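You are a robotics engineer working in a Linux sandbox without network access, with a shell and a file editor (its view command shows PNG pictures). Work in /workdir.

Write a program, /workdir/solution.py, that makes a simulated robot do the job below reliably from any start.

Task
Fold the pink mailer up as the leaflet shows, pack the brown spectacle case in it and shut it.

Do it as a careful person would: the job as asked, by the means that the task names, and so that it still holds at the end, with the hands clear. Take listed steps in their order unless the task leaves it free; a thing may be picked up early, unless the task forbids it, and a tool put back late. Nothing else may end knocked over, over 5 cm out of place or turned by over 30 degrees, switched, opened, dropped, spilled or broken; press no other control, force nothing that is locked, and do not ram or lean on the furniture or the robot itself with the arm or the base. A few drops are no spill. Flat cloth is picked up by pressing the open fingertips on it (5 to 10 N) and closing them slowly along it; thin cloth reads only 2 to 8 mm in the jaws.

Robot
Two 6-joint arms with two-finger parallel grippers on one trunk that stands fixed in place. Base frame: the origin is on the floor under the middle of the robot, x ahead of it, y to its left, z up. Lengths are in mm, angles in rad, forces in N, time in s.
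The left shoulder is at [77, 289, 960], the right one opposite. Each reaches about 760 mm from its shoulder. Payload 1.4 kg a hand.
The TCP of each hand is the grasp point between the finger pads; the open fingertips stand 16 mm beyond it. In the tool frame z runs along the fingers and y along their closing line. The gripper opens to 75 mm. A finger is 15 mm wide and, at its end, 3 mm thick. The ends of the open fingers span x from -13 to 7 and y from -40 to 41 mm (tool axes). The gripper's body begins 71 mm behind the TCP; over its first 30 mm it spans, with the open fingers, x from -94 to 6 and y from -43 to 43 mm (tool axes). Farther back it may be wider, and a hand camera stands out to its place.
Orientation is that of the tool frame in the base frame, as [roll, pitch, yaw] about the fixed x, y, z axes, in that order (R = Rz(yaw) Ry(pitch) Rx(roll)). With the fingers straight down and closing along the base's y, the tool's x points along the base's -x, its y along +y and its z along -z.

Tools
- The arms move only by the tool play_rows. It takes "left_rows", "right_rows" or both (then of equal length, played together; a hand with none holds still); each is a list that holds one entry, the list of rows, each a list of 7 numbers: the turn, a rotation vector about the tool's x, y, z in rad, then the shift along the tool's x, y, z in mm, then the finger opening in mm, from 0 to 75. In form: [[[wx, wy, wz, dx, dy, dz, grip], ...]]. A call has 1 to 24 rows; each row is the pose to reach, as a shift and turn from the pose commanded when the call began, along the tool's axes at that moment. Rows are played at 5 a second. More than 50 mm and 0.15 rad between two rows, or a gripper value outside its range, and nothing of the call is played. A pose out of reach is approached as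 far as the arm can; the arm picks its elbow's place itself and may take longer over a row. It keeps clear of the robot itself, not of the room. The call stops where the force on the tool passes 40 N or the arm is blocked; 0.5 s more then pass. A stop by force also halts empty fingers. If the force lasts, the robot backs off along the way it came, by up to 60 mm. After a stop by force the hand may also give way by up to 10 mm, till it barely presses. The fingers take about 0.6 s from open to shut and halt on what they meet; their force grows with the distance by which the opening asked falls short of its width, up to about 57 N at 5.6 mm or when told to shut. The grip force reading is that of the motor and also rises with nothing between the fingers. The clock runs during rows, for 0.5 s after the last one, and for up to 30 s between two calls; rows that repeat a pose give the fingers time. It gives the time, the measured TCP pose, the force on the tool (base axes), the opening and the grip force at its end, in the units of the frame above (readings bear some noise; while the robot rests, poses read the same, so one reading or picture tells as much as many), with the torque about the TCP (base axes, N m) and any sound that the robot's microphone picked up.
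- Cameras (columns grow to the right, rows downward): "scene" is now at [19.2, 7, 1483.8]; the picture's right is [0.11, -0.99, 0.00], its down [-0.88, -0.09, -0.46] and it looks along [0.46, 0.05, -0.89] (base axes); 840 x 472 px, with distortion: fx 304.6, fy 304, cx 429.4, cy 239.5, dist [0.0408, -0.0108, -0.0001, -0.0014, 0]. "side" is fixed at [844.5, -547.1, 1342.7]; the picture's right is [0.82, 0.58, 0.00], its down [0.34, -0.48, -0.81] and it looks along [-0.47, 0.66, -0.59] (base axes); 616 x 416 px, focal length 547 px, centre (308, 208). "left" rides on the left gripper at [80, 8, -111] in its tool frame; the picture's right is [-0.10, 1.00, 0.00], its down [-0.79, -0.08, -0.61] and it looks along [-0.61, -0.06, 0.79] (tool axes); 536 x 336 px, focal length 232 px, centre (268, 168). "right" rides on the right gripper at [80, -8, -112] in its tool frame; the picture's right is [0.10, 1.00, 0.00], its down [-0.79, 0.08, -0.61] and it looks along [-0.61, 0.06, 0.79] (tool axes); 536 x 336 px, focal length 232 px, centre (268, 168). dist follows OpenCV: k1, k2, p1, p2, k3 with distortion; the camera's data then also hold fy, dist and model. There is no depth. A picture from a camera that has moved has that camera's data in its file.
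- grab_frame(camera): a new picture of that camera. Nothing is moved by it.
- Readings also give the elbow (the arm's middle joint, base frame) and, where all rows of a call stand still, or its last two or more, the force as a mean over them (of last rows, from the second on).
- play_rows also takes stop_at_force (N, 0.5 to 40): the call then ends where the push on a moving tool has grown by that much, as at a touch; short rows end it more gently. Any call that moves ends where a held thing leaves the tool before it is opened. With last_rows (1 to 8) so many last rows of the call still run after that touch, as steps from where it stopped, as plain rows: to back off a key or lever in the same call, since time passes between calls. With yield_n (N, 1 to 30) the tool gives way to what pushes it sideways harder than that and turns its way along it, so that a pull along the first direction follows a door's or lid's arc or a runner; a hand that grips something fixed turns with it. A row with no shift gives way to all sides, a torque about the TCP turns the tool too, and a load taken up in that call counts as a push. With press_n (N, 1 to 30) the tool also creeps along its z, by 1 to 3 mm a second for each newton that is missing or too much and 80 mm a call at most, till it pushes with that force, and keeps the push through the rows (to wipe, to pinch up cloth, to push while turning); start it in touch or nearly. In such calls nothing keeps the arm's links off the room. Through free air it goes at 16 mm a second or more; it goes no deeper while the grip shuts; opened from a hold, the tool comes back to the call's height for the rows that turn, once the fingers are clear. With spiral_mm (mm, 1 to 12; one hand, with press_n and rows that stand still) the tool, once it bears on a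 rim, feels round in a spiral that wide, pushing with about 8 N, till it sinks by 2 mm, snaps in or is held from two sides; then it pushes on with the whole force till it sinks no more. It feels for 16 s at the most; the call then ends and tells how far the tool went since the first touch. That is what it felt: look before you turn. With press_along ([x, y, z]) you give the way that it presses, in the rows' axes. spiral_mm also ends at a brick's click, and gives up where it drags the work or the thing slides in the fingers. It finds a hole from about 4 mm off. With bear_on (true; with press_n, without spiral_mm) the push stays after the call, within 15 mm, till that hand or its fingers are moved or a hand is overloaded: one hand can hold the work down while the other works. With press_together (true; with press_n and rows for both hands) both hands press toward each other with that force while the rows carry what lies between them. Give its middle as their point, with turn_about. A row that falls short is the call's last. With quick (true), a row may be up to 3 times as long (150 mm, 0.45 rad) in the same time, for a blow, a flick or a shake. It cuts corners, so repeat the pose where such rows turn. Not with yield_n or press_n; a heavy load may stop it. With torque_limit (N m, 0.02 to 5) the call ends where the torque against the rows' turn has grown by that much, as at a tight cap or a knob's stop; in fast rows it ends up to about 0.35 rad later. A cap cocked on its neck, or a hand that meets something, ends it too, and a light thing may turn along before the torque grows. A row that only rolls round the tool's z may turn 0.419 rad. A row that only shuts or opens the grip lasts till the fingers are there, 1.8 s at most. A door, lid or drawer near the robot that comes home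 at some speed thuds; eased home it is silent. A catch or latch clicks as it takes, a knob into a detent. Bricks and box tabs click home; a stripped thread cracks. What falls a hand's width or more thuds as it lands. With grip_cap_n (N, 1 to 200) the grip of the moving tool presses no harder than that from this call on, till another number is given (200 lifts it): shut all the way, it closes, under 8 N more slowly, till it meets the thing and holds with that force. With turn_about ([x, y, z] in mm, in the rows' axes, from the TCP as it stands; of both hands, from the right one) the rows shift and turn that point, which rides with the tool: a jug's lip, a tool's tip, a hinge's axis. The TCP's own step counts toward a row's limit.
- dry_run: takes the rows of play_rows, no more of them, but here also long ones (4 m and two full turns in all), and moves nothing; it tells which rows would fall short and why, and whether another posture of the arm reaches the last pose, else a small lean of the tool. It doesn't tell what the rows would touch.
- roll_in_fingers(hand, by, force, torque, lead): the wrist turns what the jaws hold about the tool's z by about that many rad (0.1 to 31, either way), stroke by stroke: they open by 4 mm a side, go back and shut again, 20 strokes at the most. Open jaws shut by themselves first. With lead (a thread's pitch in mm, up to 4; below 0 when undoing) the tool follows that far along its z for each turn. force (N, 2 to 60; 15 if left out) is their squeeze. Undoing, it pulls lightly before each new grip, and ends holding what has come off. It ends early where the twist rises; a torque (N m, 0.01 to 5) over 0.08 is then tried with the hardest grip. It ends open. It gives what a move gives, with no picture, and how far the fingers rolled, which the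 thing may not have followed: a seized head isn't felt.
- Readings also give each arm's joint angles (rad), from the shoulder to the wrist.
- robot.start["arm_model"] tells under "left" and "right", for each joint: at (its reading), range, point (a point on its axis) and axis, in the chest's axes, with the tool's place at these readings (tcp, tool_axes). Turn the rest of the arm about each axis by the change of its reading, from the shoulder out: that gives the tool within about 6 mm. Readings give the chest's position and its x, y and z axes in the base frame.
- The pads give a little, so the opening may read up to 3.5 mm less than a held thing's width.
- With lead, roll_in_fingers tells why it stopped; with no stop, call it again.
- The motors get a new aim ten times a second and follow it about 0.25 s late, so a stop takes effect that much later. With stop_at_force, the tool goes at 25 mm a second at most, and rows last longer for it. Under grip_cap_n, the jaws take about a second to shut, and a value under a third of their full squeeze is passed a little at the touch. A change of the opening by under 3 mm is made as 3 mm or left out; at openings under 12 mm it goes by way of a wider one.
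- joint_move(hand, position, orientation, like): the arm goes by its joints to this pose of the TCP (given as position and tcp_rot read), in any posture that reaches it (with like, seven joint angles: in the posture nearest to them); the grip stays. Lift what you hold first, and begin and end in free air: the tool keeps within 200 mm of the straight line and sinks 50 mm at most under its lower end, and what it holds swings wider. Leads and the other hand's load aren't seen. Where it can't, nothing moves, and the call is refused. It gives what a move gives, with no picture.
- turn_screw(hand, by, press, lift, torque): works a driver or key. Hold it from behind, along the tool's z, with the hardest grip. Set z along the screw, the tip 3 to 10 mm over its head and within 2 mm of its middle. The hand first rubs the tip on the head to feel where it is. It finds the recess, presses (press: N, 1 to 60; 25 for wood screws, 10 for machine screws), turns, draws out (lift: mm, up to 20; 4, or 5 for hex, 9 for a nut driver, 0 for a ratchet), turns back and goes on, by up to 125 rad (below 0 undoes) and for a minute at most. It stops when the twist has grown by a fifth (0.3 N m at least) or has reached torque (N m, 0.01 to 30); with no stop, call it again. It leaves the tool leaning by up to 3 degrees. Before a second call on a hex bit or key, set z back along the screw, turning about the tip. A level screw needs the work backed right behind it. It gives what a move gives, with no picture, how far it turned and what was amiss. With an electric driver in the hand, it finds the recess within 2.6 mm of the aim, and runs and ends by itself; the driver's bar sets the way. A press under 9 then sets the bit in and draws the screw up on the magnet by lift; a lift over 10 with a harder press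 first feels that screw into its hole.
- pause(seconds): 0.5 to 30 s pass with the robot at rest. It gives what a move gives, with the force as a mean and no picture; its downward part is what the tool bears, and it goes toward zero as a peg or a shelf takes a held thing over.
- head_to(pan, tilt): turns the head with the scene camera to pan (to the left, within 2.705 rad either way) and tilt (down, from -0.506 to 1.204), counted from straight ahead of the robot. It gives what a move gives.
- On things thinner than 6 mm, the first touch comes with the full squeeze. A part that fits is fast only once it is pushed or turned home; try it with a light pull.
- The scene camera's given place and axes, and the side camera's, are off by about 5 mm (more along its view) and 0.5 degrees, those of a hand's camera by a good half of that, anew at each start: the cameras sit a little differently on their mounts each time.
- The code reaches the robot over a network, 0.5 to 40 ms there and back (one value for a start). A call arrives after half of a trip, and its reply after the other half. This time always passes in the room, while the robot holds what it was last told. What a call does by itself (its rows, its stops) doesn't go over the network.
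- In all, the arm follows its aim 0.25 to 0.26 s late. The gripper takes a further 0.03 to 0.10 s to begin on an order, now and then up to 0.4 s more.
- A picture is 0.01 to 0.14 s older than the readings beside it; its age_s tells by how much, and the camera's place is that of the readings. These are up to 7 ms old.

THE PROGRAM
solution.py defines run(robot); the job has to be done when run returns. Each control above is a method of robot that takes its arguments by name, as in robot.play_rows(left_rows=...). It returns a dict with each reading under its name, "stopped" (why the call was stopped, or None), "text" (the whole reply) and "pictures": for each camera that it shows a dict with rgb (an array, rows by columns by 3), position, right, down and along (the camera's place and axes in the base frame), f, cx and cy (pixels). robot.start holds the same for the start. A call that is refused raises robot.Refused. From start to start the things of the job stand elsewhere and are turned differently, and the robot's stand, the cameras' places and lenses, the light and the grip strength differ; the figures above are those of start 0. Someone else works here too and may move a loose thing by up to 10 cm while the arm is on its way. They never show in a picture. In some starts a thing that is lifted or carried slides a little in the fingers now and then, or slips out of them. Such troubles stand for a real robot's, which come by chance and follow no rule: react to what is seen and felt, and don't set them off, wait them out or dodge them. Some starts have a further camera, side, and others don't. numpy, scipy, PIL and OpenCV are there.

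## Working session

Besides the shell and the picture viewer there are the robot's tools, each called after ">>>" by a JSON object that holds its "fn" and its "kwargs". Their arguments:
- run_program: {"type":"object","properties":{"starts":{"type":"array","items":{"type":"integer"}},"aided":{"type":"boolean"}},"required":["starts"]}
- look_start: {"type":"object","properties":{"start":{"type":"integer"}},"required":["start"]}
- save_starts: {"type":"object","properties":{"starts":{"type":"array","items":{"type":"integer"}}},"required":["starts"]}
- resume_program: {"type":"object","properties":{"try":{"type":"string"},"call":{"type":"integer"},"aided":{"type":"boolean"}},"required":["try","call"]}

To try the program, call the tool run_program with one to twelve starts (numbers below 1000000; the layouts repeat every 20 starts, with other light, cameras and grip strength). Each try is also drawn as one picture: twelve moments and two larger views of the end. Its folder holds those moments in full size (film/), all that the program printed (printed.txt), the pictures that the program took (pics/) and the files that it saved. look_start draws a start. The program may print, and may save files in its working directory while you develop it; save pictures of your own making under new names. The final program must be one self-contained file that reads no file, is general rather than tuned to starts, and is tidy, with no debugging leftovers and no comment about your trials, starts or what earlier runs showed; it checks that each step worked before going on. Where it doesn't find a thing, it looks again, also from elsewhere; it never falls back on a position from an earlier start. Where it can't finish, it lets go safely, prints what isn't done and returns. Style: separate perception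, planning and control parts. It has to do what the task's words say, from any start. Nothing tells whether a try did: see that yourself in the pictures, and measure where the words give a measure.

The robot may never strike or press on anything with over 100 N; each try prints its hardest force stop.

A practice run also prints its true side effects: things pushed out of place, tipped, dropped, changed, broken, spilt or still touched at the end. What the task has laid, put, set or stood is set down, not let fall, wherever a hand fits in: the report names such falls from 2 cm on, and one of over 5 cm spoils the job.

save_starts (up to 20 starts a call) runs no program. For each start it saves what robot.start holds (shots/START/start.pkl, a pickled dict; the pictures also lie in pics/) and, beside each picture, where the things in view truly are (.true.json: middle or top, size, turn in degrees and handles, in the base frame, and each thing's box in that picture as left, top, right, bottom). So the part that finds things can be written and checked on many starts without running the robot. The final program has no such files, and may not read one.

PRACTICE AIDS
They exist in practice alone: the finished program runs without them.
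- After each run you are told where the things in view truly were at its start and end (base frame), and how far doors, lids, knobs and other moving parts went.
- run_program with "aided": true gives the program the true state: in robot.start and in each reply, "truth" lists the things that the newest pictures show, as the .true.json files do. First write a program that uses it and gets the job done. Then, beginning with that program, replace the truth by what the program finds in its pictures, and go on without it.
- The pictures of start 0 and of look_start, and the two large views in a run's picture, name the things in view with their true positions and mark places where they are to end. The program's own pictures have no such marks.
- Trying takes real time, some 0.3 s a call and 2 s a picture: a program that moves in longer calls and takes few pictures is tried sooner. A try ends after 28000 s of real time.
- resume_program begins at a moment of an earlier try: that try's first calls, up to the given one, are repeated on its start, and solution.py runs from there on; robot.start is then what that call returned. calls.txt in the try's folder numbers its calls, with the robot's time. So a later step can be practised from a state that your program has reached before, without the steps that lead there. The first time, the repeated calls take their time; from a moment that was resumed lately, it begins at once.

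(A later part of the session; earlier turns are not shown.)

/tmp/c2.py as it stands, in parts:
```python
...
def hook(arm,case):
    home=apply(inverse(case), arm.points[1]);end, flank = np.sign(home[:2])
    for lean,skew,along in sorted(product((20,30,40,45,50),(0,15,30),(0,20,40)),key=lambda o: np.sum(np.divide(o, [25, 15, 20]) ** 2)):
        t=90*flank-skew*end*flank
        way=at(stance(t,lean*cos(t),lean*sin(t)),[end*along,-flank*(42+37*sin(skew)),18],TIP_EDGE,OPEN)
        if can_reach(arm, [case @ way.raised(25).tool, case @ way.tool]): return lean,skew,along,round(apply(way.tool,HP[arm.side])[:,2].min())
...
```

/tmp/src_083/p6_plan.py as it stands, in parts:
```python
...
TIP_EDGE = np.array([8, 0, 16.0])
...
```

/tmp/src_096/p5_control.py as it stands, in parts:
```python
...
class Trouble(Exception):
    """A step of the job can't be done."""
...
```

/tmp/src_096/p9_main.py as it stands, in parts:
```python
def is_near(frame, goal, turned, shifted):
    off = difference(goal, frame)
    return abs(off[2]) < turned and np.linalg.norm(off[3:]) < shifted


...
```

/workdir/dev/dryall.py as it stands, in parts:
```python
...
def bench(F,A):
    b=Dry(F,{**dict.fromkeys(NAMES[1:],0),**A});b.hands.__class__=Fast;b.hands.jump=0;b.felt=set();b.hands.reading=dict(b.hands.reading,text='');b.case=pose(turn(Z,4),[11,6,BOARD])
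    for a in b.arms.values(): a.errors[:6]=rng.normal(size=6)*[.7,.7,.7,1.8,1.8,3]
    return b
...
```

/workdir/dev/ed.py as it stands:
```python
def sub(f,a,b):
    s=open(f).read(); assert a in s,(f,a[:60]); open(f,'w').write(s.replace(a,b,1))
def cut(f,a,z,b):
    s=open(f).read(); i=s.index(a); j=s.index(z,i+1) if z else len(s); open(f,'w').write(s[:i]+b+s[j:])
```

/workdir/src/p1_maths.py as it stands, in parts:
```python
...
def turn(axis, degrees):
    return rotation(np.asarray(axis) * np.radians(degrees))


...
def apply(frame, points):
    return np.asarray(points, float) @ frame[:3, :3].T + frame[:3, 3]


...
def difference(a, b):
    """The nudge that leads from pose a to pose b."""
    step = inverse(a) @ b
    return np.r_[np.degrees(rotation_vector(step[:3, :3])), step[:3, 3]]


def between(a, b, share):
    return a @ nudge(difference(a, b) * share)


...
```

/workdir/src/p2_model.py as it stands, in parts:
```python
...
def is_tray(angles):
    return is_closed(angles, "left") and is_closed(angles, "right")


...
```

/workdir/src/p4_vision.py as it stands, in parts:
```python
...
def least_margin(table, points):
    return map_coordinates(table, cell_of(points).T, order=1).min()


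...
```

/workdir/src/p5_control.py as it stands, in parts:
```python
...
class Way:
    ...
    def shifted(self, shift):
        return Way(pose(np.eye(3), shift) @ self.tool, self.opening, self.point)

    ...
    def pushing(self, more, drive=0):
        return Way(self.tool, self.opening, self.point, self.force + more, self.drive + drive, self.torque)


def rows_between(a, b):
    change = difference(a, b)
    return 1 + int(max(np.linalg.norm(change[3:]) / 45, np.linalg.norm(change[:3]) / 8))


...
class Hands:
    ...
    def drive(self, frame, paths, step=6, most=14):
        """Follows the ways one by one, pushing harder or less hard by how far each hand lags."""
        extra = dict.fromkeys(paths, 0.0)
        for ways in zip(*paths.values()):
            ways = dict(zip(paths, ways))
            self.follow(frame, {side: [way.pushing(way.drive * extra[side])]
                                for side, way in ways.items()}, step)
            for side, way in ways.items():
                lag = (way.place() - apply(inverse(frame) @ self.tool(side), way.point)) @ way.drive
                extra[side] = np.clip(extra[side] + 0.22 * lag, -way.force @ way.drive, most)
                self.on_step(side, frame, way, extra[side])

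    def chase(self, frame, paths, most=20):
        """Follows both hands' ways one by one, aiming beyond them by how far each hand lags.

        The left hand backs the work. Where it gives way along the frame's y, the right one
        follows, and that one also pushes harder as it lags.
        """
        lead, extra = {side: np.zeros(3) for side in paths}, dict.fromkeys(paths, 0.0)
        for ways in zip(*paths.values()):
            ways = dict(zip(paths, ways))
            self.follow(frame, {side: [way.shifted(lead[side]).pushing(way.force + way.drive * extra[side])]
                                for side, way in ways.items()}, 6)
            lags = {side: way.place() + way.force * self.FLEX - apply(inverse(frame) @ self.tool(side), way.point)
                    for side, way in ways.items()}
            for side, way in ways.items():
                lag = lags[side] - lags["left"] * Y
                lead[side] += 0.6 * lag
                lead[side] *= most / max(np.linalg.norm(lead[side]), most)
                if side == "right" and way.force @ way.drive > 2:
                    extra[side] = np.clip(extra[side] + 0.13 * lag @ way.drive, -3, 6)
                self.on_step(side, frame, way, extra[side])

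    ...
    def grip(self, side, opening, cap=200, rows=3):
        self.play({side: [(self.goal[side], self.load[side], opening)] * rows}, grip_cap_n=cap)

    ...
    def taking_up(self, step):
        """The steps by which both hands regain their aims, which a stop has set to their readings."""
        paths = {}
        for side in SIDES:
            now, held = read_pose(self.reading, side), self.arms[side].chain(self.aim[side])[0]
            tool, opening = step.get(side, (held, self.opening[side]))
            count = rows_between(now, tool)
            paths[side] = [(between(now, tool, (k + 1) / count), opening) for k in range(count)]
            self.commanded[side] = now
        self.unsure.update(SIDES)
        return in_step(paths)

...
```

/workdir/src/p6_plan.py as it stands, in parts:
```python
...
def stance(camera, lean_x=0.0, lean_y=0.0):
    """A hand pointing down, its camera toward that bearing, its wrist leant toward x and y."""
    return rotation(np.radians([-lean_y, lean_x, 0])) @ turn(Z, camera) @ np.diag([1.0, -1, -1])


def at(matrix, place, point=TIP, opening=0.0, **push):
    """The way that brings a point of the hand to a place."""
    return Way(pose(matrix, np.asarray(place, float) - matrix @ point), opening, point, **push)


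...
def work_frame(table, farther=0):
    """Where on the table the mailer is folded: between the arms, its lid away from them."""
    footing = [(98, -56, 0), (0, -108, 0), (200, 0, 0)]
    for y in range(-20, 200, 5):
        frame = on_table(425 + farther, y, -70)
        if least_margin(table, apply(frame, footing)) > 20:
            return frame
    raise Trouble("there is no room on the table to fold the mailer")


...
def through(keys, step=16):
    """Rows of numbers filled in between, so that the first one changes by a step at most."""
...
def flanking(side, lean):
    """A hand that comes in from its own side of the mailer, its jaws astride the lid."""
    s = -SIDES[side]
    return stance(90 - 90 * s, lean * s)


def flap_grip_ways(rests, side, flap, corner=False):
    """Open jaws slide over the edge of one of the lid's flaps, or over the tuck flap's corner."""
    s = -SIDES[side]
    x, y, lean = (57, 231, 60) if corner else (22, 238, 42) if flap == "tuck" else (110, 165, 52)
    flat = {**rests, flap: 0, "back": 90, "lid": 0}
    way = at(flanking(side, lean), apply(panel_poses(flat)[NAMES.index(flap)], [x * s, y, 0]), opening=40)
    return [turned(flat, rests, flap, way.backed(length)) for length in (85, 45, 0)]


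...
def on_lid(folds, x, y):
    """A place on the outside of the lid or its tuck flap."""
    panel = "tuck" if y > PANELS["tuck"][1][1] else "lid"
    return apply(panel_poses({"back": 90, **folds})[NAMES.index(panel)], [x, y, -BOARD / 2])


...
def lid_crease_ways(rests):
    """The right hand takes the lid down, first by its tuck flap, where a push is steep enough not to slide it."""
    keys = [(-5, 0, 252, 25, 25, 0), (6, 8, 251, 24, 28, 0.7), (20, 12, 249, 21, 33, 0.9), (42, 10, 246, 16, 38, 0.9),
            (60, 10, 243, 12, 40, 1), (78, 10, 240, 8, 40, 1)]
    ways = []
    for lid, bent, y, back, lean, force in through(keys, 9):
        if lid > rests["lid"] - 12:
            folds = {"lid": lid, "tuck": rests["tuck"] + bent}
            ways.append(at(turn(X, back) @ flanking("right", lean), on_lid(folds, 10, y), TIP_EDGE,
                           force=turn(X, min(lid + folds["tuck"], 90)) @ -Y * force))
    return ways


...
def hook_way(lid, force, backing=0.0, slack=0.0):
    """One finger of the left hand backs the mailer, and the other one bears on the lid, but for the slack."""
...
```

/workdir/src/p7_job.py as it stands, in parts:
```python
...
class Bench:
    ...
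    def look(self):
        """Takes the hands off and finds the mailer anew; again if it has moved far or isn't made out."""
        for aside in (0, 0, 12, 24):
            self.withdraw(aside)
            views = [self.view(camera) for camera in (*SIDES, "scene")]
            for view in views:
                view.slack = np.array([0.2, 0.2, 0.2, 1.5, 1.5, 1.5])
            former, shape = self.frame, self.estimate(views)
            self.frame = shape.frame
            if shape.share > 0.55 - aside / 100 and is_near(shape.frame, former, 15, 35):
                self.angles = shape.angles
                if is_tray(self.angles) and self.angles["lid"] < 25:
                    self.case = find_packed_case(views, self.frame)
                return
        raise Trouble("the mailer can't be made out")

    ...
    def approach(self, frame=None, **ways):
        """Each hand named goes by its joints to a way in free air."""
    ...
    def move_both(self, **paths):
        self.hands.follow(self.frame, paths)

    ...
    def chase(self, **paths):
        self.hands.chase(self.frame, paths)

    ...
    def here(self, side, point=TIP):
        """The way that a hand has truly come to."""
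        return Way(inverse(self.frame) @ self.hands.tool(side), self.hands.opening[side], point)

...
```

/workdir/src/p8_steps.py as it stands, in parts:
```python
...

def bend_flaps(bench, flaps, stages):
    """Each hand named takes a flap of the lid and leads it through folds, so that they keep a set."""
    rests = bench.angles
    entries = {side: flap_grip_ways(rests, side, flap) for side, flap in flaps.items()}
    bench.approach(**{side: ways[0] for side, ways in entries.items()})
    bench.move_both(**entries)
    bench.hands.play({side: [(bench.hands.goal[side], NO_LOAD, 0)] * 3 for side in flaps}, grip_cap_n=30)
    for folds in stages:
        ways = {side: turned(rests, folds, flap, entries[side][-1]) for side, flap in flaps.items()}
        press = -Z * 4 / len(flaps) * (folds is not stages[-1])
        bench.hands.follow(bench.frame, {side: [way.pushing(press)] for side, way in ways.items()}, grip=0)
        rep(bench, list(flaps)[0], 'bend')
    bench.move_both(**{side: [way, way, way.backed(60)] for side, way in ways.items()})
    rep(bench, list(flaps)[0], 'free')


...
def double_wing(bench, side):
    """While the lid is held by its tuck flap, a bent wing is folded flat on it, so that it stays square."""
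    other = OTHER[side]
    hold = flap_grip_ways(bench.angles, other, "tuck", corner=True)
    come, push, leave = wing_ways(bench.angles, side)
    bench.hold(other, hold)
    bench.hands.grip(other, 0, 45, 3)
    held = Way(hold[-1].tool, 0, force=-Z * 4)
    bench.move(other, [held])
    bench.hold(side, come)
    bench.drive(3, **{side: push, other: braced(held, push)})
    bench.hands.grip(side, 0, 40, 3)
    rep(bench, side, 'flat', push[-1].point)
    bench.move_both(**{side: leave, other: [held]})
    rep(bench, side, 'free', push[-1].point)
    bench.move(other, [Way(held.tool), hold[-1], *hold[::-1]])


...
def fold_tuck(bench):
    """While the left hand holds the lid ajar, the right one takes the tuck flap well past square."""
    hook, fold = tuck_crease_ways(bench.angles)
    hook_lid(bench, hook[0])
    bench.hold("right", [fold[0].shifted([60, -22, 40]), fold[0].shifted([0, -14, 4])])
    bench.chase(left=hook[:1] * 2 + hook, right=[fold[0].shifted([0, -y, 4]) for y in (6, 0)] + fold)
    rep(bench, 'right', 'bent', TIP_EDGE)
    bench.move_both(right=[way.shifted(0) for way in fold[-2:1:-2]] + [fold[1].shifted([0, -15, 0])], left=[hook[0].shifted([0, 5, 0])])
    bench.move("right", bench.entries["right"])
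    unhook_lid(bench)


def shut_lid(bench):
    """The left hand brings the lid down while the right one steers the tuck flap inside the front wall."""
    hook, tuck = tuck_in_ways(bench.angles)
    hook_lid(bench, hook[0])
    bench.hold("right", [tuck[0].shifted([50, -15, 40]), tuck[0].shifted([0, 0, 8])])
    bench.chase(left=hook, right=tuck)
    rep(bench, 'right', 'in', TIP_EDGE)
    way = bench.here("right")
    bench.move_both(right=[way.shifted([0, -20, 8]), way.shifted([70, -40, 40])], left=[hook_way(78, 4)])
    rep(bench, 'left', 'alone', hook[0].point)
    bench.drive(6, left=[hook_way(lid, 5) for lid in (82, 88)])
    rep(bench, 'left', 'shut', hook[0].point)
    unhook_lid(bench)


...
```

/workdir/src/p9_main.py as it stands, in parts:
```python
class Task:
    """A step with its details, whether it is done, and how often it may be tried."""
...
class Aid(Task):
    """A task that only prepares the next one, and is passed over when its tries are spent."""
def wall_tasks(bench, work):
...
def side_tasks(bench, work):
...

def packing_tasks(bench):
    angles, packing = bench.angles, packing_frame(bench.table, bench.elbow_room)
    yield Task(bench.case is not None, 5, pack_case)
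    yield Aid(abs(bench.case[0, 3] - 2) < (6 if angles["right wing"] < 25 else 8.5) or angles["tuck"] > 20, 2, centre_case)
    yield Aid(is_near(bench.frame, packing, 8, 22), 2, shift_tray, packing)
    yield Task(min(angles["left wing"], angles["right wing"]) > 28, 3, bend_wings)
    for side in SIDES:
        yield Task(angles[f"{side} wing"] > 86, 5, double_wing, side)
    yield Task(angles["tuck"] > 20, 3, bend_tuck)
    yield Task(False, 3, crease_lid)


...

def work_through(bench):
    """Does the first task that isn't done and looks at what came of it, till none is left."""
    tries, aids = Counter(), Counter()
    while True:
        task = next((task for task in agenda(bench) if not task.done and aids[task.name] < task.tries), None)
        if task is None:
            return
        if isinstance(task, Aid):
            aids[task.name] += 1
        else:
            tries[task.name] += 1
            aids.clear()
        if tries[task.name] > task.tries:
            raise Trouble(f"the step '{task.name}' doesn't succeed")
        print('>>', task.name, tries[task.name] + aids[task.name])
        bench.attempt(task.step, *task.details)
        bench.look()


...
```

```bash
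cd /workdir/src; export OMP_NUM_THREADS=1 OPENBLAS_NUM_THREADS=1; python3 - <<'E'
exec(open('/workdir/dev/ed.py').read())
sub('p5_control.py','''            count = rows_between(now, tool)
            paths[side] = [(between''','''            count = 2 + 2 * rows_between(now, tool)
            paths[side] = [(between''')
sub('p5_control.py','''        follows, and that one also pushes harder as it lags.
        """
        lead, extra = {side: np.zeros(3) for side in paths}, dict.fromkeys(paths, 0.0)
        for ways in zip(*paths.values()):''','''        follows, and that one also pushes harder as it lags. Returns whether the backing held.
        """
        lead, extra = {side: np.zeros(3) for side in paths}, dict.fromkeys(paths, 0.0)
        for stage, ways in enumerate(zip(*paths.values())):''')
sub('p5_control.py','''                self.on_step(side, frame, way, extra[side])

    def on_step''','''                self.on_step(side, frame, way, extra[side])
            if stage > 3 and (ways["left"].force * self.FLEX - lags["left"]) @ Y > 6.5:
                return False
        return True

    def on_step''')
sub('p6_plan.py','''    keys = [(-5, 0, 252, 25, 25, 0), (6, 8, 251, 24, 28, 0.7), (20, 12, 249, 21, 33, 0.9), (42, 10, 246, 16, 38, 0.9),
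            (60, 10, 243, 12, 40, 1), (78, 10, 240, 8, 40, 1)]
    ways = []
    for lid, bent, y, back, lean, force in through(keys, 9):
        if lid > rests["lid"] - 12:
            folds = {"lid": lid, "tuck": rests["tuck"] + bent}
            ways.append(at(turn(X, back) @ flanking("right", lean), on_lid(folds, 10, y), TIP_EDGE,
''','''    keys = [(-5, 0, 33, 25, 25, 0), (6, 8, 32, 24, 28, 0.7), (20, 12, 30, 21, 33, 0.9), (42, 10, 25, 16, 38, 0.9),
            (60, 10, 21, 12, 40, 1), (81, 10, 17, 8, 40, 1)]
    ways, straight = [], np.interp(rests["tuck"], [38, 58], [1, 0])
    for lid, bent, radius, back, lean, force in through(keys, 9):
        if lid > rests["lid"] - 12:
            folds = {"lid": lid, "tuck": rests["tuck"] + bent * straight}
            place = on_lid(folds, 10, 217.5 + radius - 26 * (1 - straight))
            ways.append(at(turn(X, back) @ flanking("right", lean), place, TIP_EDGE,
''')
sub('p6_plan.py','''        if least_margin(table, apply(frame, footing)) > 20:
            return frame
    raise Trouble("there is no room on the table to pack''','''        if least_margin(table, apply(frame, footing)) > max(45 - step / 2, 20):
            return frame
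    raise Trouble("there is no room on the table to pack''')
sub('p6_plan.py','''def flap_grip_ways''','''def clasp_ways(side):
    """A fingertip that comes to the middle of a closed side wall and pushes on it."""
    s = -SIDES[side]
    way = at(turn(Y, 52 * s) @ stance(270), [100 * s, 0, 24])
    return [way.shifted([50 * s, 0, 70]), way.shifted([22 * s, 0, 0]), way.shifted([3 * s, 0, 0]),
            way.pushing(-X * 4 * s)]


def flap_grip_ways''')
sub('p8_steps.py','''def bend_flaps''','''def carry_tray(bench, goal):
    """Takes the packed tray between both hands and slides it to a frame."""
    clasps = {side: clasp_ways(side) for side in SIDES}
    bench.approach(**{side: ways[0] for side, ways in clasps.items()})
    bench.move_both(**{side: ways[1:-1] for side, ways in clasps.items()})
    start, count = bench.frame, 2 + int(np.abs(difference(bench.frame, goal) / [6, 6, 6, 20, 20, 20]).max())
    for share in np.linspace(0, 1, count):
        bench.frame = between(start, goal, share)
        bench.move_both(**{side: ways[-1:] for side, ways in clasps.items()})
    rep(bench, 'left', 'carried'); rep(bench, 'right', 'carried')
    bench.move_both(**{side: ways[-2::-1] for side, ways in clasps.items()})


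def bend_flaps''')
sub('p8_steps.py','''    bench.hands.grip(side, 0, 40, 3)
    rep(bench, side, 'flat\'''','''    bench.hands.grip(side, 0, 50, 10)
    rep(bench, side, 'flat\'''')
sub('p8_steps.py','''    bench.chase(left=hook[:1] * 2 + hook, right=[fold[0].shifted([0, -y, 4]) for y in (6, 0)] + fold)
    rep(bench, 'right', 'bent', TIP_EDGE)
    bench.move_both(right=[way.shifted(0) for way in fold[-2:1:-2]] + [fold[1].shifted([0, -15, 0])], left=[hook[0].shifted([0, 5, 0])])
''','''    bench.chase(left=hook[:1] * 2 + hook, right=[fold[0].shifted([0, -y, 4]) for y in (6, 0)] + fold)
    rep(bench, 'right', 'bent', TIP_EDGE)
    reached = bench.here("right", TIP_EDGE).place()[1]
    back = [way.shifted(0) for way in fold[-2:1:-2] if way.place()[1] < reached + 5]
    bench.move_both(right=[*back, fold[1].shifted([0, -15, 0])], left=[hook[0].shifted([0, 5, 0])])
''')
sub('p8_steps.py','''    bench.chase(left=hook, right=tuck)
    rep(bench, 'right', 'in', TIP_EDGE)
    way = bench.here("right")
    bench.move_both(right=[way.shifted([0, -20, 8]), way.shifted([70, -40, 40])], left=[hook_way(78, 4)])
    rep(bench, 'left', 'alone', hook[0].point)
    bench.drive(6, left=[hook_way(lid, 5) for lid in (82, 88)])
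''','''    tucked = bench.chase(left=hook, right=tuck)
    rep(bench, 'right', 'in', TIP_EDGE)
    way = bench.here("right")
    bench.move_both(right=[way.shifted([0, -20, 8]), way.shifted([70, -40, 40])],
                    left=[hook_way(78, 4) if tucked else hook[0]])
    rep(bench, 'left', 'alone', hook[0].point)
    if tucked:
        bench.drive(6, left=[hook_way(lid, 5) for lid in (82, 88)])
''')
sub('p7_job.py','''        self.hands.chase(self.frame, paths)''','''        return self.hands.chase(self.frame, paths)''')
cut('p9_main.py','def packing_tasks','def work_through','''def packing_tasks(bench, packing):
    angles = bench.angles
    yield Task(bench.case is not None, 5, pack_case)
    play = 6 if angles["right wing"] < 25 else 8.5
    yield Aid(abs(bench.case[0, 3] - 2) < play or angles["tuck"] > 20, 2, centre_case)
    yield Aid(is_near(bench.frame, packing, 8, 22), 2, carry_tray, packing)
    yield Task(min(angles["left wing"], angles["right wing"]) > 28, 3, bend_wings)
    for side in SIDES:
        yield Task(angles[f"{side} wing"] > 86, 5, double_wing, side)
    yield Task(angles["tuck"] > 20, 3, bend_tuck)


def closing_tasks(bench, packing):
    angles = bench.angles
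    if angles["lid"] < 68:
        yield Aid(is_near(bench.frame, packing, 10, 30), 2, carry_tray, packing)
        yield Aid(angles["lid"] > 33.5, 2, crease_lid)
        yield Task(angles["lid"] > 25, 2, crease_lid)
        yield Task(angles["tuck"] > 50, 4, fold_tuck)
        yield Task(False, 6, shut_lid)
    yield Task(angles["lid"] > 87 and "lid pressed" in bench.felt, 3, press_lid)


def agenda(bench):
    """The tasks in the leaflet's order, as the mailer now stands."""
    work, packing = (place(bench.table, bench.elbow_room) for place in (work_frame, packing_frame))
    if not is_tray(bench.angles):
        yield from wall_tasks(bench, work)
        yield from side_tasks(bench, work)
    if is_open(bench.angles):
        yield from packing_tasks(bench, packing)
    yield from closing_tasks(bench, packing)


''')
sub('p7_job.py','if is_tray(self.angles) and self.angles["lid"] < 25:','if is_tray(self.angles) and is_open(self.angles):')
E
sed -n 88,160p p2_model.py
```

```text
def roll(side, outer, bend):
    top = np.interp(bend, [25, 55, 95], [0, 50, 88])
    return {f"{side} outer": outer, f"{side} top": top, f"{side} inner": bend - top}


def is_closed(angles, side):
    return angles[f"{side} outer"] > 72


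def is_tray(angles):
    return is_closed(angles, "left") and is_closed(angles, "right")


def lift_of(angles, side):
    """How far a side's flap stands off the table, as the bend that would raise its edge as high."""
    return 2 * angles[f"{side} outer"] + bend_of(angles, side)


def locked(angles):
    """The angles that closed side walls hold fast."""
    fast = {"front": 90.5, "back": 90} if is_tray(angles) else {}
    for side in ("left", "right"):
        if is_closed(angles, side):
            fast.update({**roll(side, 90, 179), f"{side} front ear": 90, f"{side} back ear": 90})
    return fast


def blank_map():
    """The flat blank at 2 px a mm, each panel drawn with its index, -1 around it."""
    labels = np.full((4 * BLANK_REACH,) * 2, -1, np.int32)
    for index, panel in enumerate(PANELS.values()):
        corners = np.round((np.array(panel[3]) + BLANK_REACH) * 2).astype(np.int32)
        cv2.fillPoly(labels, [corners], index)
    return labels


def blank_edges():
    """Points along every panel's outline: panel index, place and outward normal."""
    indices, points, normals = [], [], []
    for index, panel in enumerate(PANELS.values()):
        corners = np.c_[panel[3], np.zeros(len(panel[3]))]
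        for a, b in zip(corners, np.roll(corners, -1, 0)):
            count = max(1, int(np.linalg.norm(b - a) / 4))
            for share in (np.arange(count) + 0.5) / count:
                indices.append(index)
                points.append(a + (b - a) * share)
                normals.append(unit(np.cross(b - a, Z)))
    return np.array(indices), np.array(points), np.array(normals)


BLANK_MAP = blank_map()
EDGE_PANEL, EDGE_POINT, EDGE_NORMAL = blank_edges()


def panel_at(points):
    """The panel index at flat coordinates, -1 off the blank."""
    cells = np.clip(np.round((points[..., :2] + BLANK_REACH) * 2), 0, len(BLANK_MAP) - 1)
    cells = cells.astype(int)
    return BLANK_MAP[cells[..., 1], cells[..., 0]]


def first_hit(poses, eye, points):
    """For sight lines from the eye through the points: the first panel met, or -1."""
    nearest, hit = np.full(len(points), np.inf), np.full(len(points), -1)
    for index, frame in enumerate(poses):
        local = inverse(frame)
        start = apply(local, eye)
        way = apply(local, points) - start
        depth = (np.sign(start[2]) * BOARD / 2 - start[2]) / np.where(way[:, 2] == 0, 1e-9, way[:, 2])
        met = (depth > 0) & (depth < nearest) & (panel_at(start + way * depth[:, None]) == index)
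        nearest[met], hit[met] = depth[met], index
    return hit
```

```bash
cd /workdir/src; ls -la; wc -l p*.py; cat p2_model.py
```

```text
total 192
drwxr-xr-x 2 agent agent  4096 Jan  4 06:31 .
drwxr-xr-x 9 agent agent  4096 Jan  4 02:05 ..
-rw-r--r-- 1 agent agent  4946 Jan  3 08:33 chk.py
-rw-r--r-- 1 agent agent  9708 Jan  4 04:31 dbg.py
-rw-r--r-- 1 agent agent   463 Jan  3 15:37 dbg_run.py
-rw-r--r-- 1 agent agent  3409 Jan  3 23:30 dry.py
-rw-r--r-- 1 agent agent   153 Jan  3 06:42 lib.py
-rwxr-xr-x 1 agent agent   121 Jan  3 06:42 mk
-rwxr-xr-x 1 agent agent   550 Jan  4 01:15 mkclean
-rw-r--r-- 1 agent agent  2241 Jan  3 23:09 p1_maths.py
-rw-r--r-- 1 agent agent  6278 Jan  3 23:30 p2_model.py
-rw-r--r-- 1 agent agent  5075 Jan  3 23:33 p3_arm.py
-rw-r--r-- 1 agent agent 26024 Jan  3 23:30 p4_vision.py
-rw-r--r-- 1 agent agent 12609 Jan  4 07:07 p5_control.py
-rw-r--r-- 1 agent agent 27203 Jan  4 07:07 p6_plan.py
-rw-r--r-- 1 agent agent  8105 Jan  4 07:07 p7_job.py
-rw-r--r-- 1 agent agent 20431 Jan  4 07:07 p8_steps.py
-rw-r--r-- 1 agent agent  4414 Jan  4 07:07 p9_main.py
-rwxr-xr-x 1 agent agent   409 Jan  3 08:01 rs.sh
-rw-r--r-- 1 agent agent    58 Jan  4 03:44 x_a.py
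-rw-r--r-- 1 agent agent   117 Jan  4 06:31 x_b.py
-rw-r--r-- 1 agent agent  1781 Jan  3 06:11 x_cal.py
    92 p1_maths.py
   160 p2_model.py
   111 p3_arm.py
   505 p4_vision.py
   249 p5_control.py
   567 p6_plan.py
   181 p7_job.py
   456 p8_steps.py
   111 p9_main.py
  2432 total

# ------------------------------------------------------------------ the mailer

TABLE_Z = 740.0
BOARD = 2.8


def on_table(x, y, yaw):
    return pose(turn(Z, yaw), [x, y, TABLE_Z])


def blank_panels():
    """name: (parent, a point on the crease, way out from the crease, outline), all flat."""
    def mirrored(half):
        return half + [(-x, y) for x, y in half[::-1]]

    notch = [(10 * sin(a), -108 + 10 * cos(a)) for a in (15, 40, 65, 90)]
    tuck = [(84, 217.5), (84, 242), (82, 251), (77, 257.5), (70, 261.5), (62, 262.5)]
    ear = [(95, 58.5), (146, 59), (149, 62), (149, 90), (137, 98), (124, 104), (95, 106.5)]
    wing = [(87.5, 110.5), (100, 115), (111, 124), (124, 142), (130.5, 159), (130.5, 196),
            (87.5, 211)]
    panels = {
        "base": (None, 0 * X, 0 * X, mirrored([(98, -56.5), (98, 56.5)])),
        "front": ("base", -56.5 * Y, -Y, mirrored(notch + [(95, -108), (95, -56.5)])),
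        "back": ("base", 56.5 * Y, Y, mirrored([(95, 56.5), (95, 107.5)])),
        "lid": ("back", 107.5 * Y, Y, mirrored([(87.5, 107.5), (87.5, 217.5)])),
        "tuck": ("lid", 217.5 * Y, Y, mirrored(tuck)),
    }
    for side, s in (("left", -1), ("right", 1)):
        def add(name, parent, x, outline, t=1):
            outline = [(s * a, t * b) for a, b in outline][::s * t]
            panels[f"{side} {name}"] = (parent, s * x * X, s * X, outline)

        add("outer", "base", 98, [(98, -56.5), (149.5, -56.5), (149.5, 56.5), (98, 56.5)])
        add("top", f"{side} outer", 149.5, [(149.5, -55), (156.5, -54), (156.5, 54), (149.5, 55)])
        add("inner", f"{side} top", 156.5,
            [(156.5, -54), (206.5, -51.5), (206.5, 51.5), (156.5, 54)])
        add("front ear", "front", 95, ear, -1)
        add("back ear", "back", 95, ear)
        add("wing", "lid", 87.5, wing)
    return panels


PANELS = blank_panels()
NAMES = list(PANELS)
CASE = np.array([150, 52, 32.0])
BLANK_REACH = 280


def panel_poses(angles):
    """Takes each panel's flat coordinates (z from mid-board) into the mailer's frame."""
    poses = {"base": pose(np.eye(3), Z * BOARD / 2)}
    for name, (parent, crease, out, _) in PANELS.items():
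        if parent:
            fold = turn((out[1], -out[0], 0), angles.get(name, 0))
            poses[name] = poses[parent] @ pose(fold, crease - fold @ crease)
    return np.array(list(poses.values()))


def crease_lines(poses):
    """A point on each panel's crease and the axis that it folds about, in the poses' frame."""
    points = np.array([apply(p, panel[1]) for p, panel in zip(poses, PANELS.values())])
    axes = np.array([p[:3, :3] @ np.cross(panel[2], Z) for p, panel in zip(poses, PANELS.values())])
    return points, axes


def carries(name, other):
    """Whether folding the first panel moves the other one."""
    return other is not None and (other == name or carries(name, PANELS[other][0]))


CARRIES = np.array([[carries(name, other) for other in NAMES] for name in NAMES])


def crease_moment(name, angle, rest):
    """About what it takes (N mm) to hold a crease at an angle; it keeps a set past 9 degrees."""
    bent = angle - max(rest, 0.545 * (angle - 9))
    if name in ("lid", "tuck"):
        return min(4.5 * bent, 200)
    return (5.5 if name in ("front", "back") else 1.2) * bent


def bend_of(angles, side):
    """The angle between a side's outer and inner wall, which its two close creases share."""
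    return angles[f"{side} top"] + angles[f"{side} inner"]


def roll(side, outer, bend):
    top = np.interp(bend, [25, 55, 95], [0, 50, 88])
    return {f"{side} outer": outer, f"{side} top": top, f"{side} inner": bend - top}


def is_closed(angles, side):
    return angles[f"{side} outer"] > 72


def is_tray(angles):
    return is_closed(angles, "left") and is_closed(angles, "right")


def lift_of(angles, side):
    """How far a side's flap stands off the table, as the bend that would raise its edge as high."""
    return 2 * angles[f"{side} outer"] + bend_of(angles, side)


def locked(angles):
    """The angles that closed side walls hold fast."""
    fast = {"front": 90.5, "back": 90} if is_tray(angles) else {}
    for side in ("left", "right"):
        if is_closed(angles, side):
            fast.update({**roll(side, 90, 179), f"{side} front ear": 90, f"{side} back ear": 90})
    return fast


def blank_map():
    """The flat blank at 2 px a mm, each panel drawn with its index, -1 around it."""
    labels = np.full((4 * BLANK_REACH,) * 2, -1, np.int32)
    for index, panel in enumerate(PANELS.values()):
        corners = np.round((np.array(panel[3]) + BLANK_REACH) * 2).astype(np.int32)
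        cv2.fillPoly(labels, [corners], index)
    return labels


def blank_edges():
    """Points along every panel's outline: panel index, place and outward normal."""
    indices, points, normals = [], [], []
    for index, panel in enumerate(PANELS.values()):
        corners = np.c_[panel[3], np.zeros(len(panel[3]))]
        for a, b in zip(corners, np.roll(corners, -1, 0)):
            count = max(1, int(np.linalg.norm(b - a) / 4))
            for share in (np.arange(count) + 0.5) / count:
                indices.append(index)
                points.append(a + (b - a) * share)
                normals.append(unit(np.cross(b - a, Z)))
    return np.array(indices), np.array(points), np.array(normals)


BLANK_MAP = blank_map()
EDGE_PANEL, EDGE_POINT, EDGE_NORMAL = blank_edges()


def panel_at(points):
    """The panel index at flat coordinates, -1 off the blank."""
    cells = np.clip(np.round((points[..., :2] + BLANK_REACH) * 2), 0, len(BLANK_MAP) - 1)
    cells = cells.astype(int)
    return BLANK_MAP[cells[..., 1], cells[..., 0]]


def first_hit(poses, eye, points):
    """For sight lines from the eye through the points: the first panel met, or -1."""
    nearest, hit = np.full(len(points), np.inf), np.full(len(points), -1)
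    for index, frame in enumerate(poses):
        local = inverse(frame)
        start = apply(local, eye)
        way = apply(local, points) - start
        depth = (np.sign(start[2]) * BOARD / 2 - start[2]) / np.where(way[:, 2] == 0, 1e-9, way[:, 2])
        met = (depth > 0) & (depth < nearest) & (panel_at(start + way * depth[:, None]) == index)
        nearest[met], hit[met] = depth[met], index
    return hit
```

```bash
cd /workdir/src; cat p9_main.py; cat p7_job.py
```

```text
class Task:
    """A step with its details, whether it is done, and how often it may be tried."""

    def __init__(self, done, tries, step, *details):
        self.done, self.tries, self.step, self.details = done, tries, step, details
        self.name = " ".join([*step.__name__.split("_"), *(word for word in details if isinstance(word, str))])


class Aid(Task):
    """A task that only prepares the next one, and is passed over when its tries are spent."""


def wall_tasks(bench, work):
    angles = bench.angles
    if angles["back"] < 25:
        slack = 1 if lift_of(angles, "left") < 12 else 1.8
        yield Aid(is_near(bench.frame, work, 6 * slack, 18 * slack), 8, slide_blank, work)
        for side in SIDES:
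            yield Task(lift_of(angles, side) > 13, 8, lift_side_flap, side)
    yield Task(angles["front"] > 13, 5, lift_front_wall)
    yield Task(angles["back"] > 30, 4, scoop_back_wall)
    eased = 18 * any(angles[ear] > 50 for ear in EAR_STANCES)
    yield Task(angles["back"] > 62 - eased, 4, raise_back_wall)
    yield Task(angles["front"] > 70 - eased, 4, raise_front_wall)


def side_tasks(bench, work):
    angles = bench.angles
    yield Aid(is_near(bench.frame, work, 8, 22), 2, shift_tray, work)
    for side in SIDES:
        enough = 50 if lift_of(angles, "right") > 65 else 66
        ears = [ear for ear in (f"{side} back ear", f"{side} front ear") if angles[ear] < enough]
        yield Task(not ears, 4, fold_ears, side, ears)
    for side in ("right", "left"):
        yield Task(lift_of(angles, side) > 65 and f"{side} wall creased" in bench.felt, 4, crease_side_wall, side)
        yield Aid(is_closed(angles, "right") or angles["back"] > 74 and angles["front"] > 82, 3, square_walls)
        yield Task(is_closed(angles, side), 5, close_side_wall, side)


def packing_tasks(bench, packing):
    angles = bench.angles
    yield Task(bench.case is not None, 5, pack_case)
    play = 6 if angles["right wing"] < 25 else 8.5
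    yield Aid(abs(bench.case[0, 3] - 2) < play or angles["tuck"] > 20, 2, centre_case)
    yield Aid(is_near(bench.frame, packing, 8, 22), 2, carry_tray, packing)
    yield Task(min(angles["left wing"], angles["right wing"]) > 28, 3, bend_wings)
    for side in SIDES:
        yield Task(angles[f"{side} wing"] > 86, 5, double_wing, side)
    yield Task(angles["tuck"] > 20, 3, bend_tuck)


def closing_tasks(bench, packing):
    angles = bench.angles
    if angles["lid"] < 68:
        yield Aid(is_near(bench.frame, packing, 10, 30), 2, carry_tray, packing)
        yield Aid(angles["lid"] > 33.5, 2, crease_lid)
        yield Task(angles["lid"] > 25, 2, crease_lid)
        yield Task(angles["tuck"] > 50, 4, fold_tuck)
        yield Task(False, 6, shut_lid)
    yield Task(angles["lid"] > 87 and "lid pressed" in bench.felt, 3, press_lid)


def agenda(bench):
    """The tasks in the leaflet's order, as the mailer now stands."""
    work, packing = (place(bench.table, bench.elbow_room) for place in (work_frame, packing_frame))
    if not is_tray(bench.angles):
        yield from wall_tasks(bench, work)
        yield from side_tasks(bench, work)
    if is_open(bench.angles):
        yield from packing_tasks(bench, packing)
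    yield from closing_tasks(bench, packing)


def work_through(bench):
    """Does the first task that isn't done and looks at what came of it, till none is left."""
    tries, aids = Counter(), Counter()
    while True:
        task = next((task for task in agenda(bench) if not task.done and aids[task.name] < task.tries), None)
        if task is None:
            return
        if isinstance(task, Aid):
            aids[task.name] += 1
        else:
            tries[task.name] += 1
            aids.clear()
        if tries[task.name] > task.tries:
            raise Trouble(f"the step '{task.name}' doesn't succeed")
        print('>>', task.name, tries[task.name] + aids[task.name])
        bench.attempt(task.step, *task.details)
        bench.look()


def do_job(bench):
    bench.survey()
    park_case(bench, apply(work_frame(bench.table), PARKING))
    bench.overlook()
    bench.look()
    work_through(bench)
    bench.rest(*SIDES)


def run(robot):
    bench = Bench(robot)
    try:
        do_job(bench)
        print("The case is packed and the mailer is shut.")
    except (Trouble, robot.Refused) as trouble:
        bench.hands.back_off()
        print(f"The job isn't done: {trouble}.")


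# ------------------------------------------------------------------ hands and eyes together

ROOM = np.eye(4)
OTHER = {"left": "right", "right": "left"}
LOOKOUTS = {"left": 198, "right": -28}


class Bench:
    """The hands and cameras, with what is known about the mailer."""

    def __init__(self, robot):
        self.robot, self.hands = robot, Hands(robot)
        self.arms = self.hands.arms
        self.frame, self.table, self.case, self.elbow_room = None, None, None, 0
        self.angles = dict.fromkeys(NAMES[1:], 0.0)
        self.watching, self.felt, self.entries = set(), set(), {}
        self.scene = camera_pose(robot.start["pictures"]["scene"])
        self.table_colour = dict.fromkeys(["scene", *SIDES])

    def rest(self, *sides):
        self.watching -= set(sides)
        self.hands.swing(**{side: (rest_joints(self.arms[side]), OPEN) for side in sides})

    def peer(self, side, place):
        """A picture of a place by a hand's camera."""
        arm = self.arms[side]
        joints = lookout_joints(arm, place, bearing(arm.points[1] - place), 360, 190, 38)
        self.hands.swing(**{side: (joints, OPEN)})
        self.watching.add(side)
        return self.view(side)

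    def lookout(self, side, aside=0):
        toward = np.clip(wrap(heading(self.frame) + 75), -25, 25) - 75 + LOOKOUTS[side] + aside * SIDES[side]
        near = 150 if is_closed(self.angles, side) else 255
        target = np.clip(apply(self.frame, [0, 25, 50]), [400, -90, 0], [520, 190, np.inf])
        return lookout_joints(self.arms[side], target, toward, 420, near, 44)

    def withdraw(self, aside=0):
        """The hands go to where their cameras overlook the mailer."""
        goals = {side: (self.lookout(side, aside), OPEN) for side in SIDES}
        try:
            self.hands.swing(**goals)
        except Trouble:
            self.hands.back_off()
            self.rest(*SIDES)
            self.hands.swing(**{side: (self.lookout(side, aside + 12), OPEN) for side in SIDES})
        self.watching = set(SIDES)

    def view(self, camera):
        """A new picture, with the hands masked out."""
        self.shot = self.robot.grab_frame(camera=camera)
        place = (self.scene if camera == "scene"
                 else self.arms[camera].true_camera(self.hands.joints(camera)))
        view = View(self.shot["pictures"][camera], place, self.table_colour[camera])
        self.table_colour[camera] = view.table_colour
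        for side in SIDES:
            width = self.hands.width(side)
            for part in (finger_corners(1, width), finger_corners(-1, width), PALM, CAMERA_BODY):
                if side != camera or part is not CAMERA_BODY:
                    view.hide(apply(self.hands.tool(side), part))
        return view

    def sight(self, side, frame, seed):
        """A hand's camera looks at the flat blank from many postures."""
        sightings = []
        for joints in survey_joints(self.arms[side], frame, seed):
            try:
                self.hands.swing(**{side: (joints, OPEN)})
            except Trouble:
                continue
            view = self.view(side)
            guess, _ = find_blank(view, heading(frame) + np.arange(-12, 13, 3))
            fit = Fit([view], guess, {}, [4, 4, 4, 15, 15, 15], reaches=(24, 16, 8, 4, 2.5))
            if fit.share > 0.65:
                sightings.append(Sighting(self.hands.joints(side), view, fit))
        self.rest(side)
        return sightings

    def overlook(self):
        """With the hands out of the way, the scene camera finds the flat blank."""
        self.rest(*SIDES)
        scene = self.view("scene")
        self.frame = Fit([scene], find_blank(scene)[0], self.angles, [0.01, 0.01, 4, 10, 10, 0.01]).frame
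        return scene

    def survey(self):
        """Learns the errors of the arms and cameras from views of the blank, which has to lie still."""
        self.overlook()
        for seed in range(4):
            frame = self.frame
            sightings = {side: self.sight(side, frame, seed) for side in SIDES}
            scene = self.overlook()
            if is_near(self.frame, frame, 2, 5) and min(map(len, sightings.values())) > 4 - seed:
                frame, miss = calibrate(self.arms, sightings, frame)
                print('calibrated', [len(s) for s in sightings.values()], round(miss, 2))
                if miss < 1.6 + 0.5 * seed:
                    scene.slack = np.array([0.5, 0.5, 0.5, 6, 6, 8])
                    self.scene = scene.camera = Fit([scene], frame, {}, np.full(6, 0.01)).cameras[0]
                    self.frame, self.table = frame, find_table(scene, frame)
                    return
        raise Trouble("the flat mailer can't be made out")

    def look(self):
        """Takes the hands off and finds the mailer anew; again if it has moved far or isn't made out."""
        for aside in (0, 0, 12, 24):
            self.withdraw(aside)
            views = [self.view(camera) for camera in (*SIDES, "scene")]
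            for view in views:
                view.slack = np.array([0.2, 0.2, 0.2, 1.5, 1.5, 1.5])
            former, shape = self.frame, self.estimate(views)
            self.frame = shape.frame
            if shape.share > 0.55 - aside / 100 and is_near(shape.frame, former, 15, 35):
                self.angles = shape.angles
                if is_tray(self.angles) and is_open(self.angles):
                    self.case = find_packed_case(views, self.frame)
                return
        raise Trouble("the mailer can't be made out")

    def estimate(self, views):
        return find_mailer(views, self.frame, self.angles)

    def approach(self, frame=None, **ways):
        """Each hand named goes by its joints to a way in free air."""
        if self.watching - set(ways):
            self.rest(*self.watching - set(ways))
        self.watching, goals = set(), {}
        for side, way in ways.items():
            arm, tool = self.arms[side], (self.frame if frame is None else frame) @ way.tool
            goals[side] = (arm.reach(tool, way.point, arm.home), way.opening)
        self.hands.swing(**goals)

    def move(self, side, ways, **options):
        self.hands.follow(self.frame, {side: ways}, **options)

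    def reaches(self, side, way, tolerance, **options):
        """Moves a hand to a way and tells whether it has got there."""
        self.move(side, [way], **options)
        rep(self, side, 'reach', way.point, cams=())
        return np.linalg.norm(self.here(side, way.point).place() - way.place()) < tolerance

    def move_both(self, **paths):
        self.hands.follow(self.frame, paths)

    def drive(self, most=14, **paths):
        self.hands.drive(self.frame, paths, most=most)

    def chase(self, **paths):
        return self.hands.chase(self.frame, paths)

    def hold(self, side, ways):
        self.approach(**{side: ways[0]})
        self.move(side, ways[1:])
        self.entries[side] = ways[:-1]

    def here(self, side, point=TIP):
        """The way that a hand has truly come to."""
        return Way(inverse(self.frame) @ self.hands.tool(side), self.hands.opening[side], point)

    def leave(self, side):
        """The hand stops pushing, lifts a little and goes out by the way that it came."""
        way = self.here(side)
        self.move(side, [way, way.raised(30)])
        self.move(side, [self.entries[side][0].raised(10)])

    def rise(self, height, *sides):
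        """The hands stop pushing and go straight up from where they are."""
        here = {side: Way(self.hands.tool(side)) for side in sides}
        self.hands.follow(ROOM, {side: [way, way.raised(height)] for side, way in here.items()})

    def attempt(self, step, *details):
        """Does a step; returns whether it ran to its end, and else frees the hands."""
        try:
            step(self, *details)
            return True
        except Trouble as trouble:
            print(f"{step.__name__}: {trouble}")
            self.hands.back_off()
            self.elbow_room = min(self.elbow_room + 10 * ("robot's body" in str(trouble)), 30)
            return False
```

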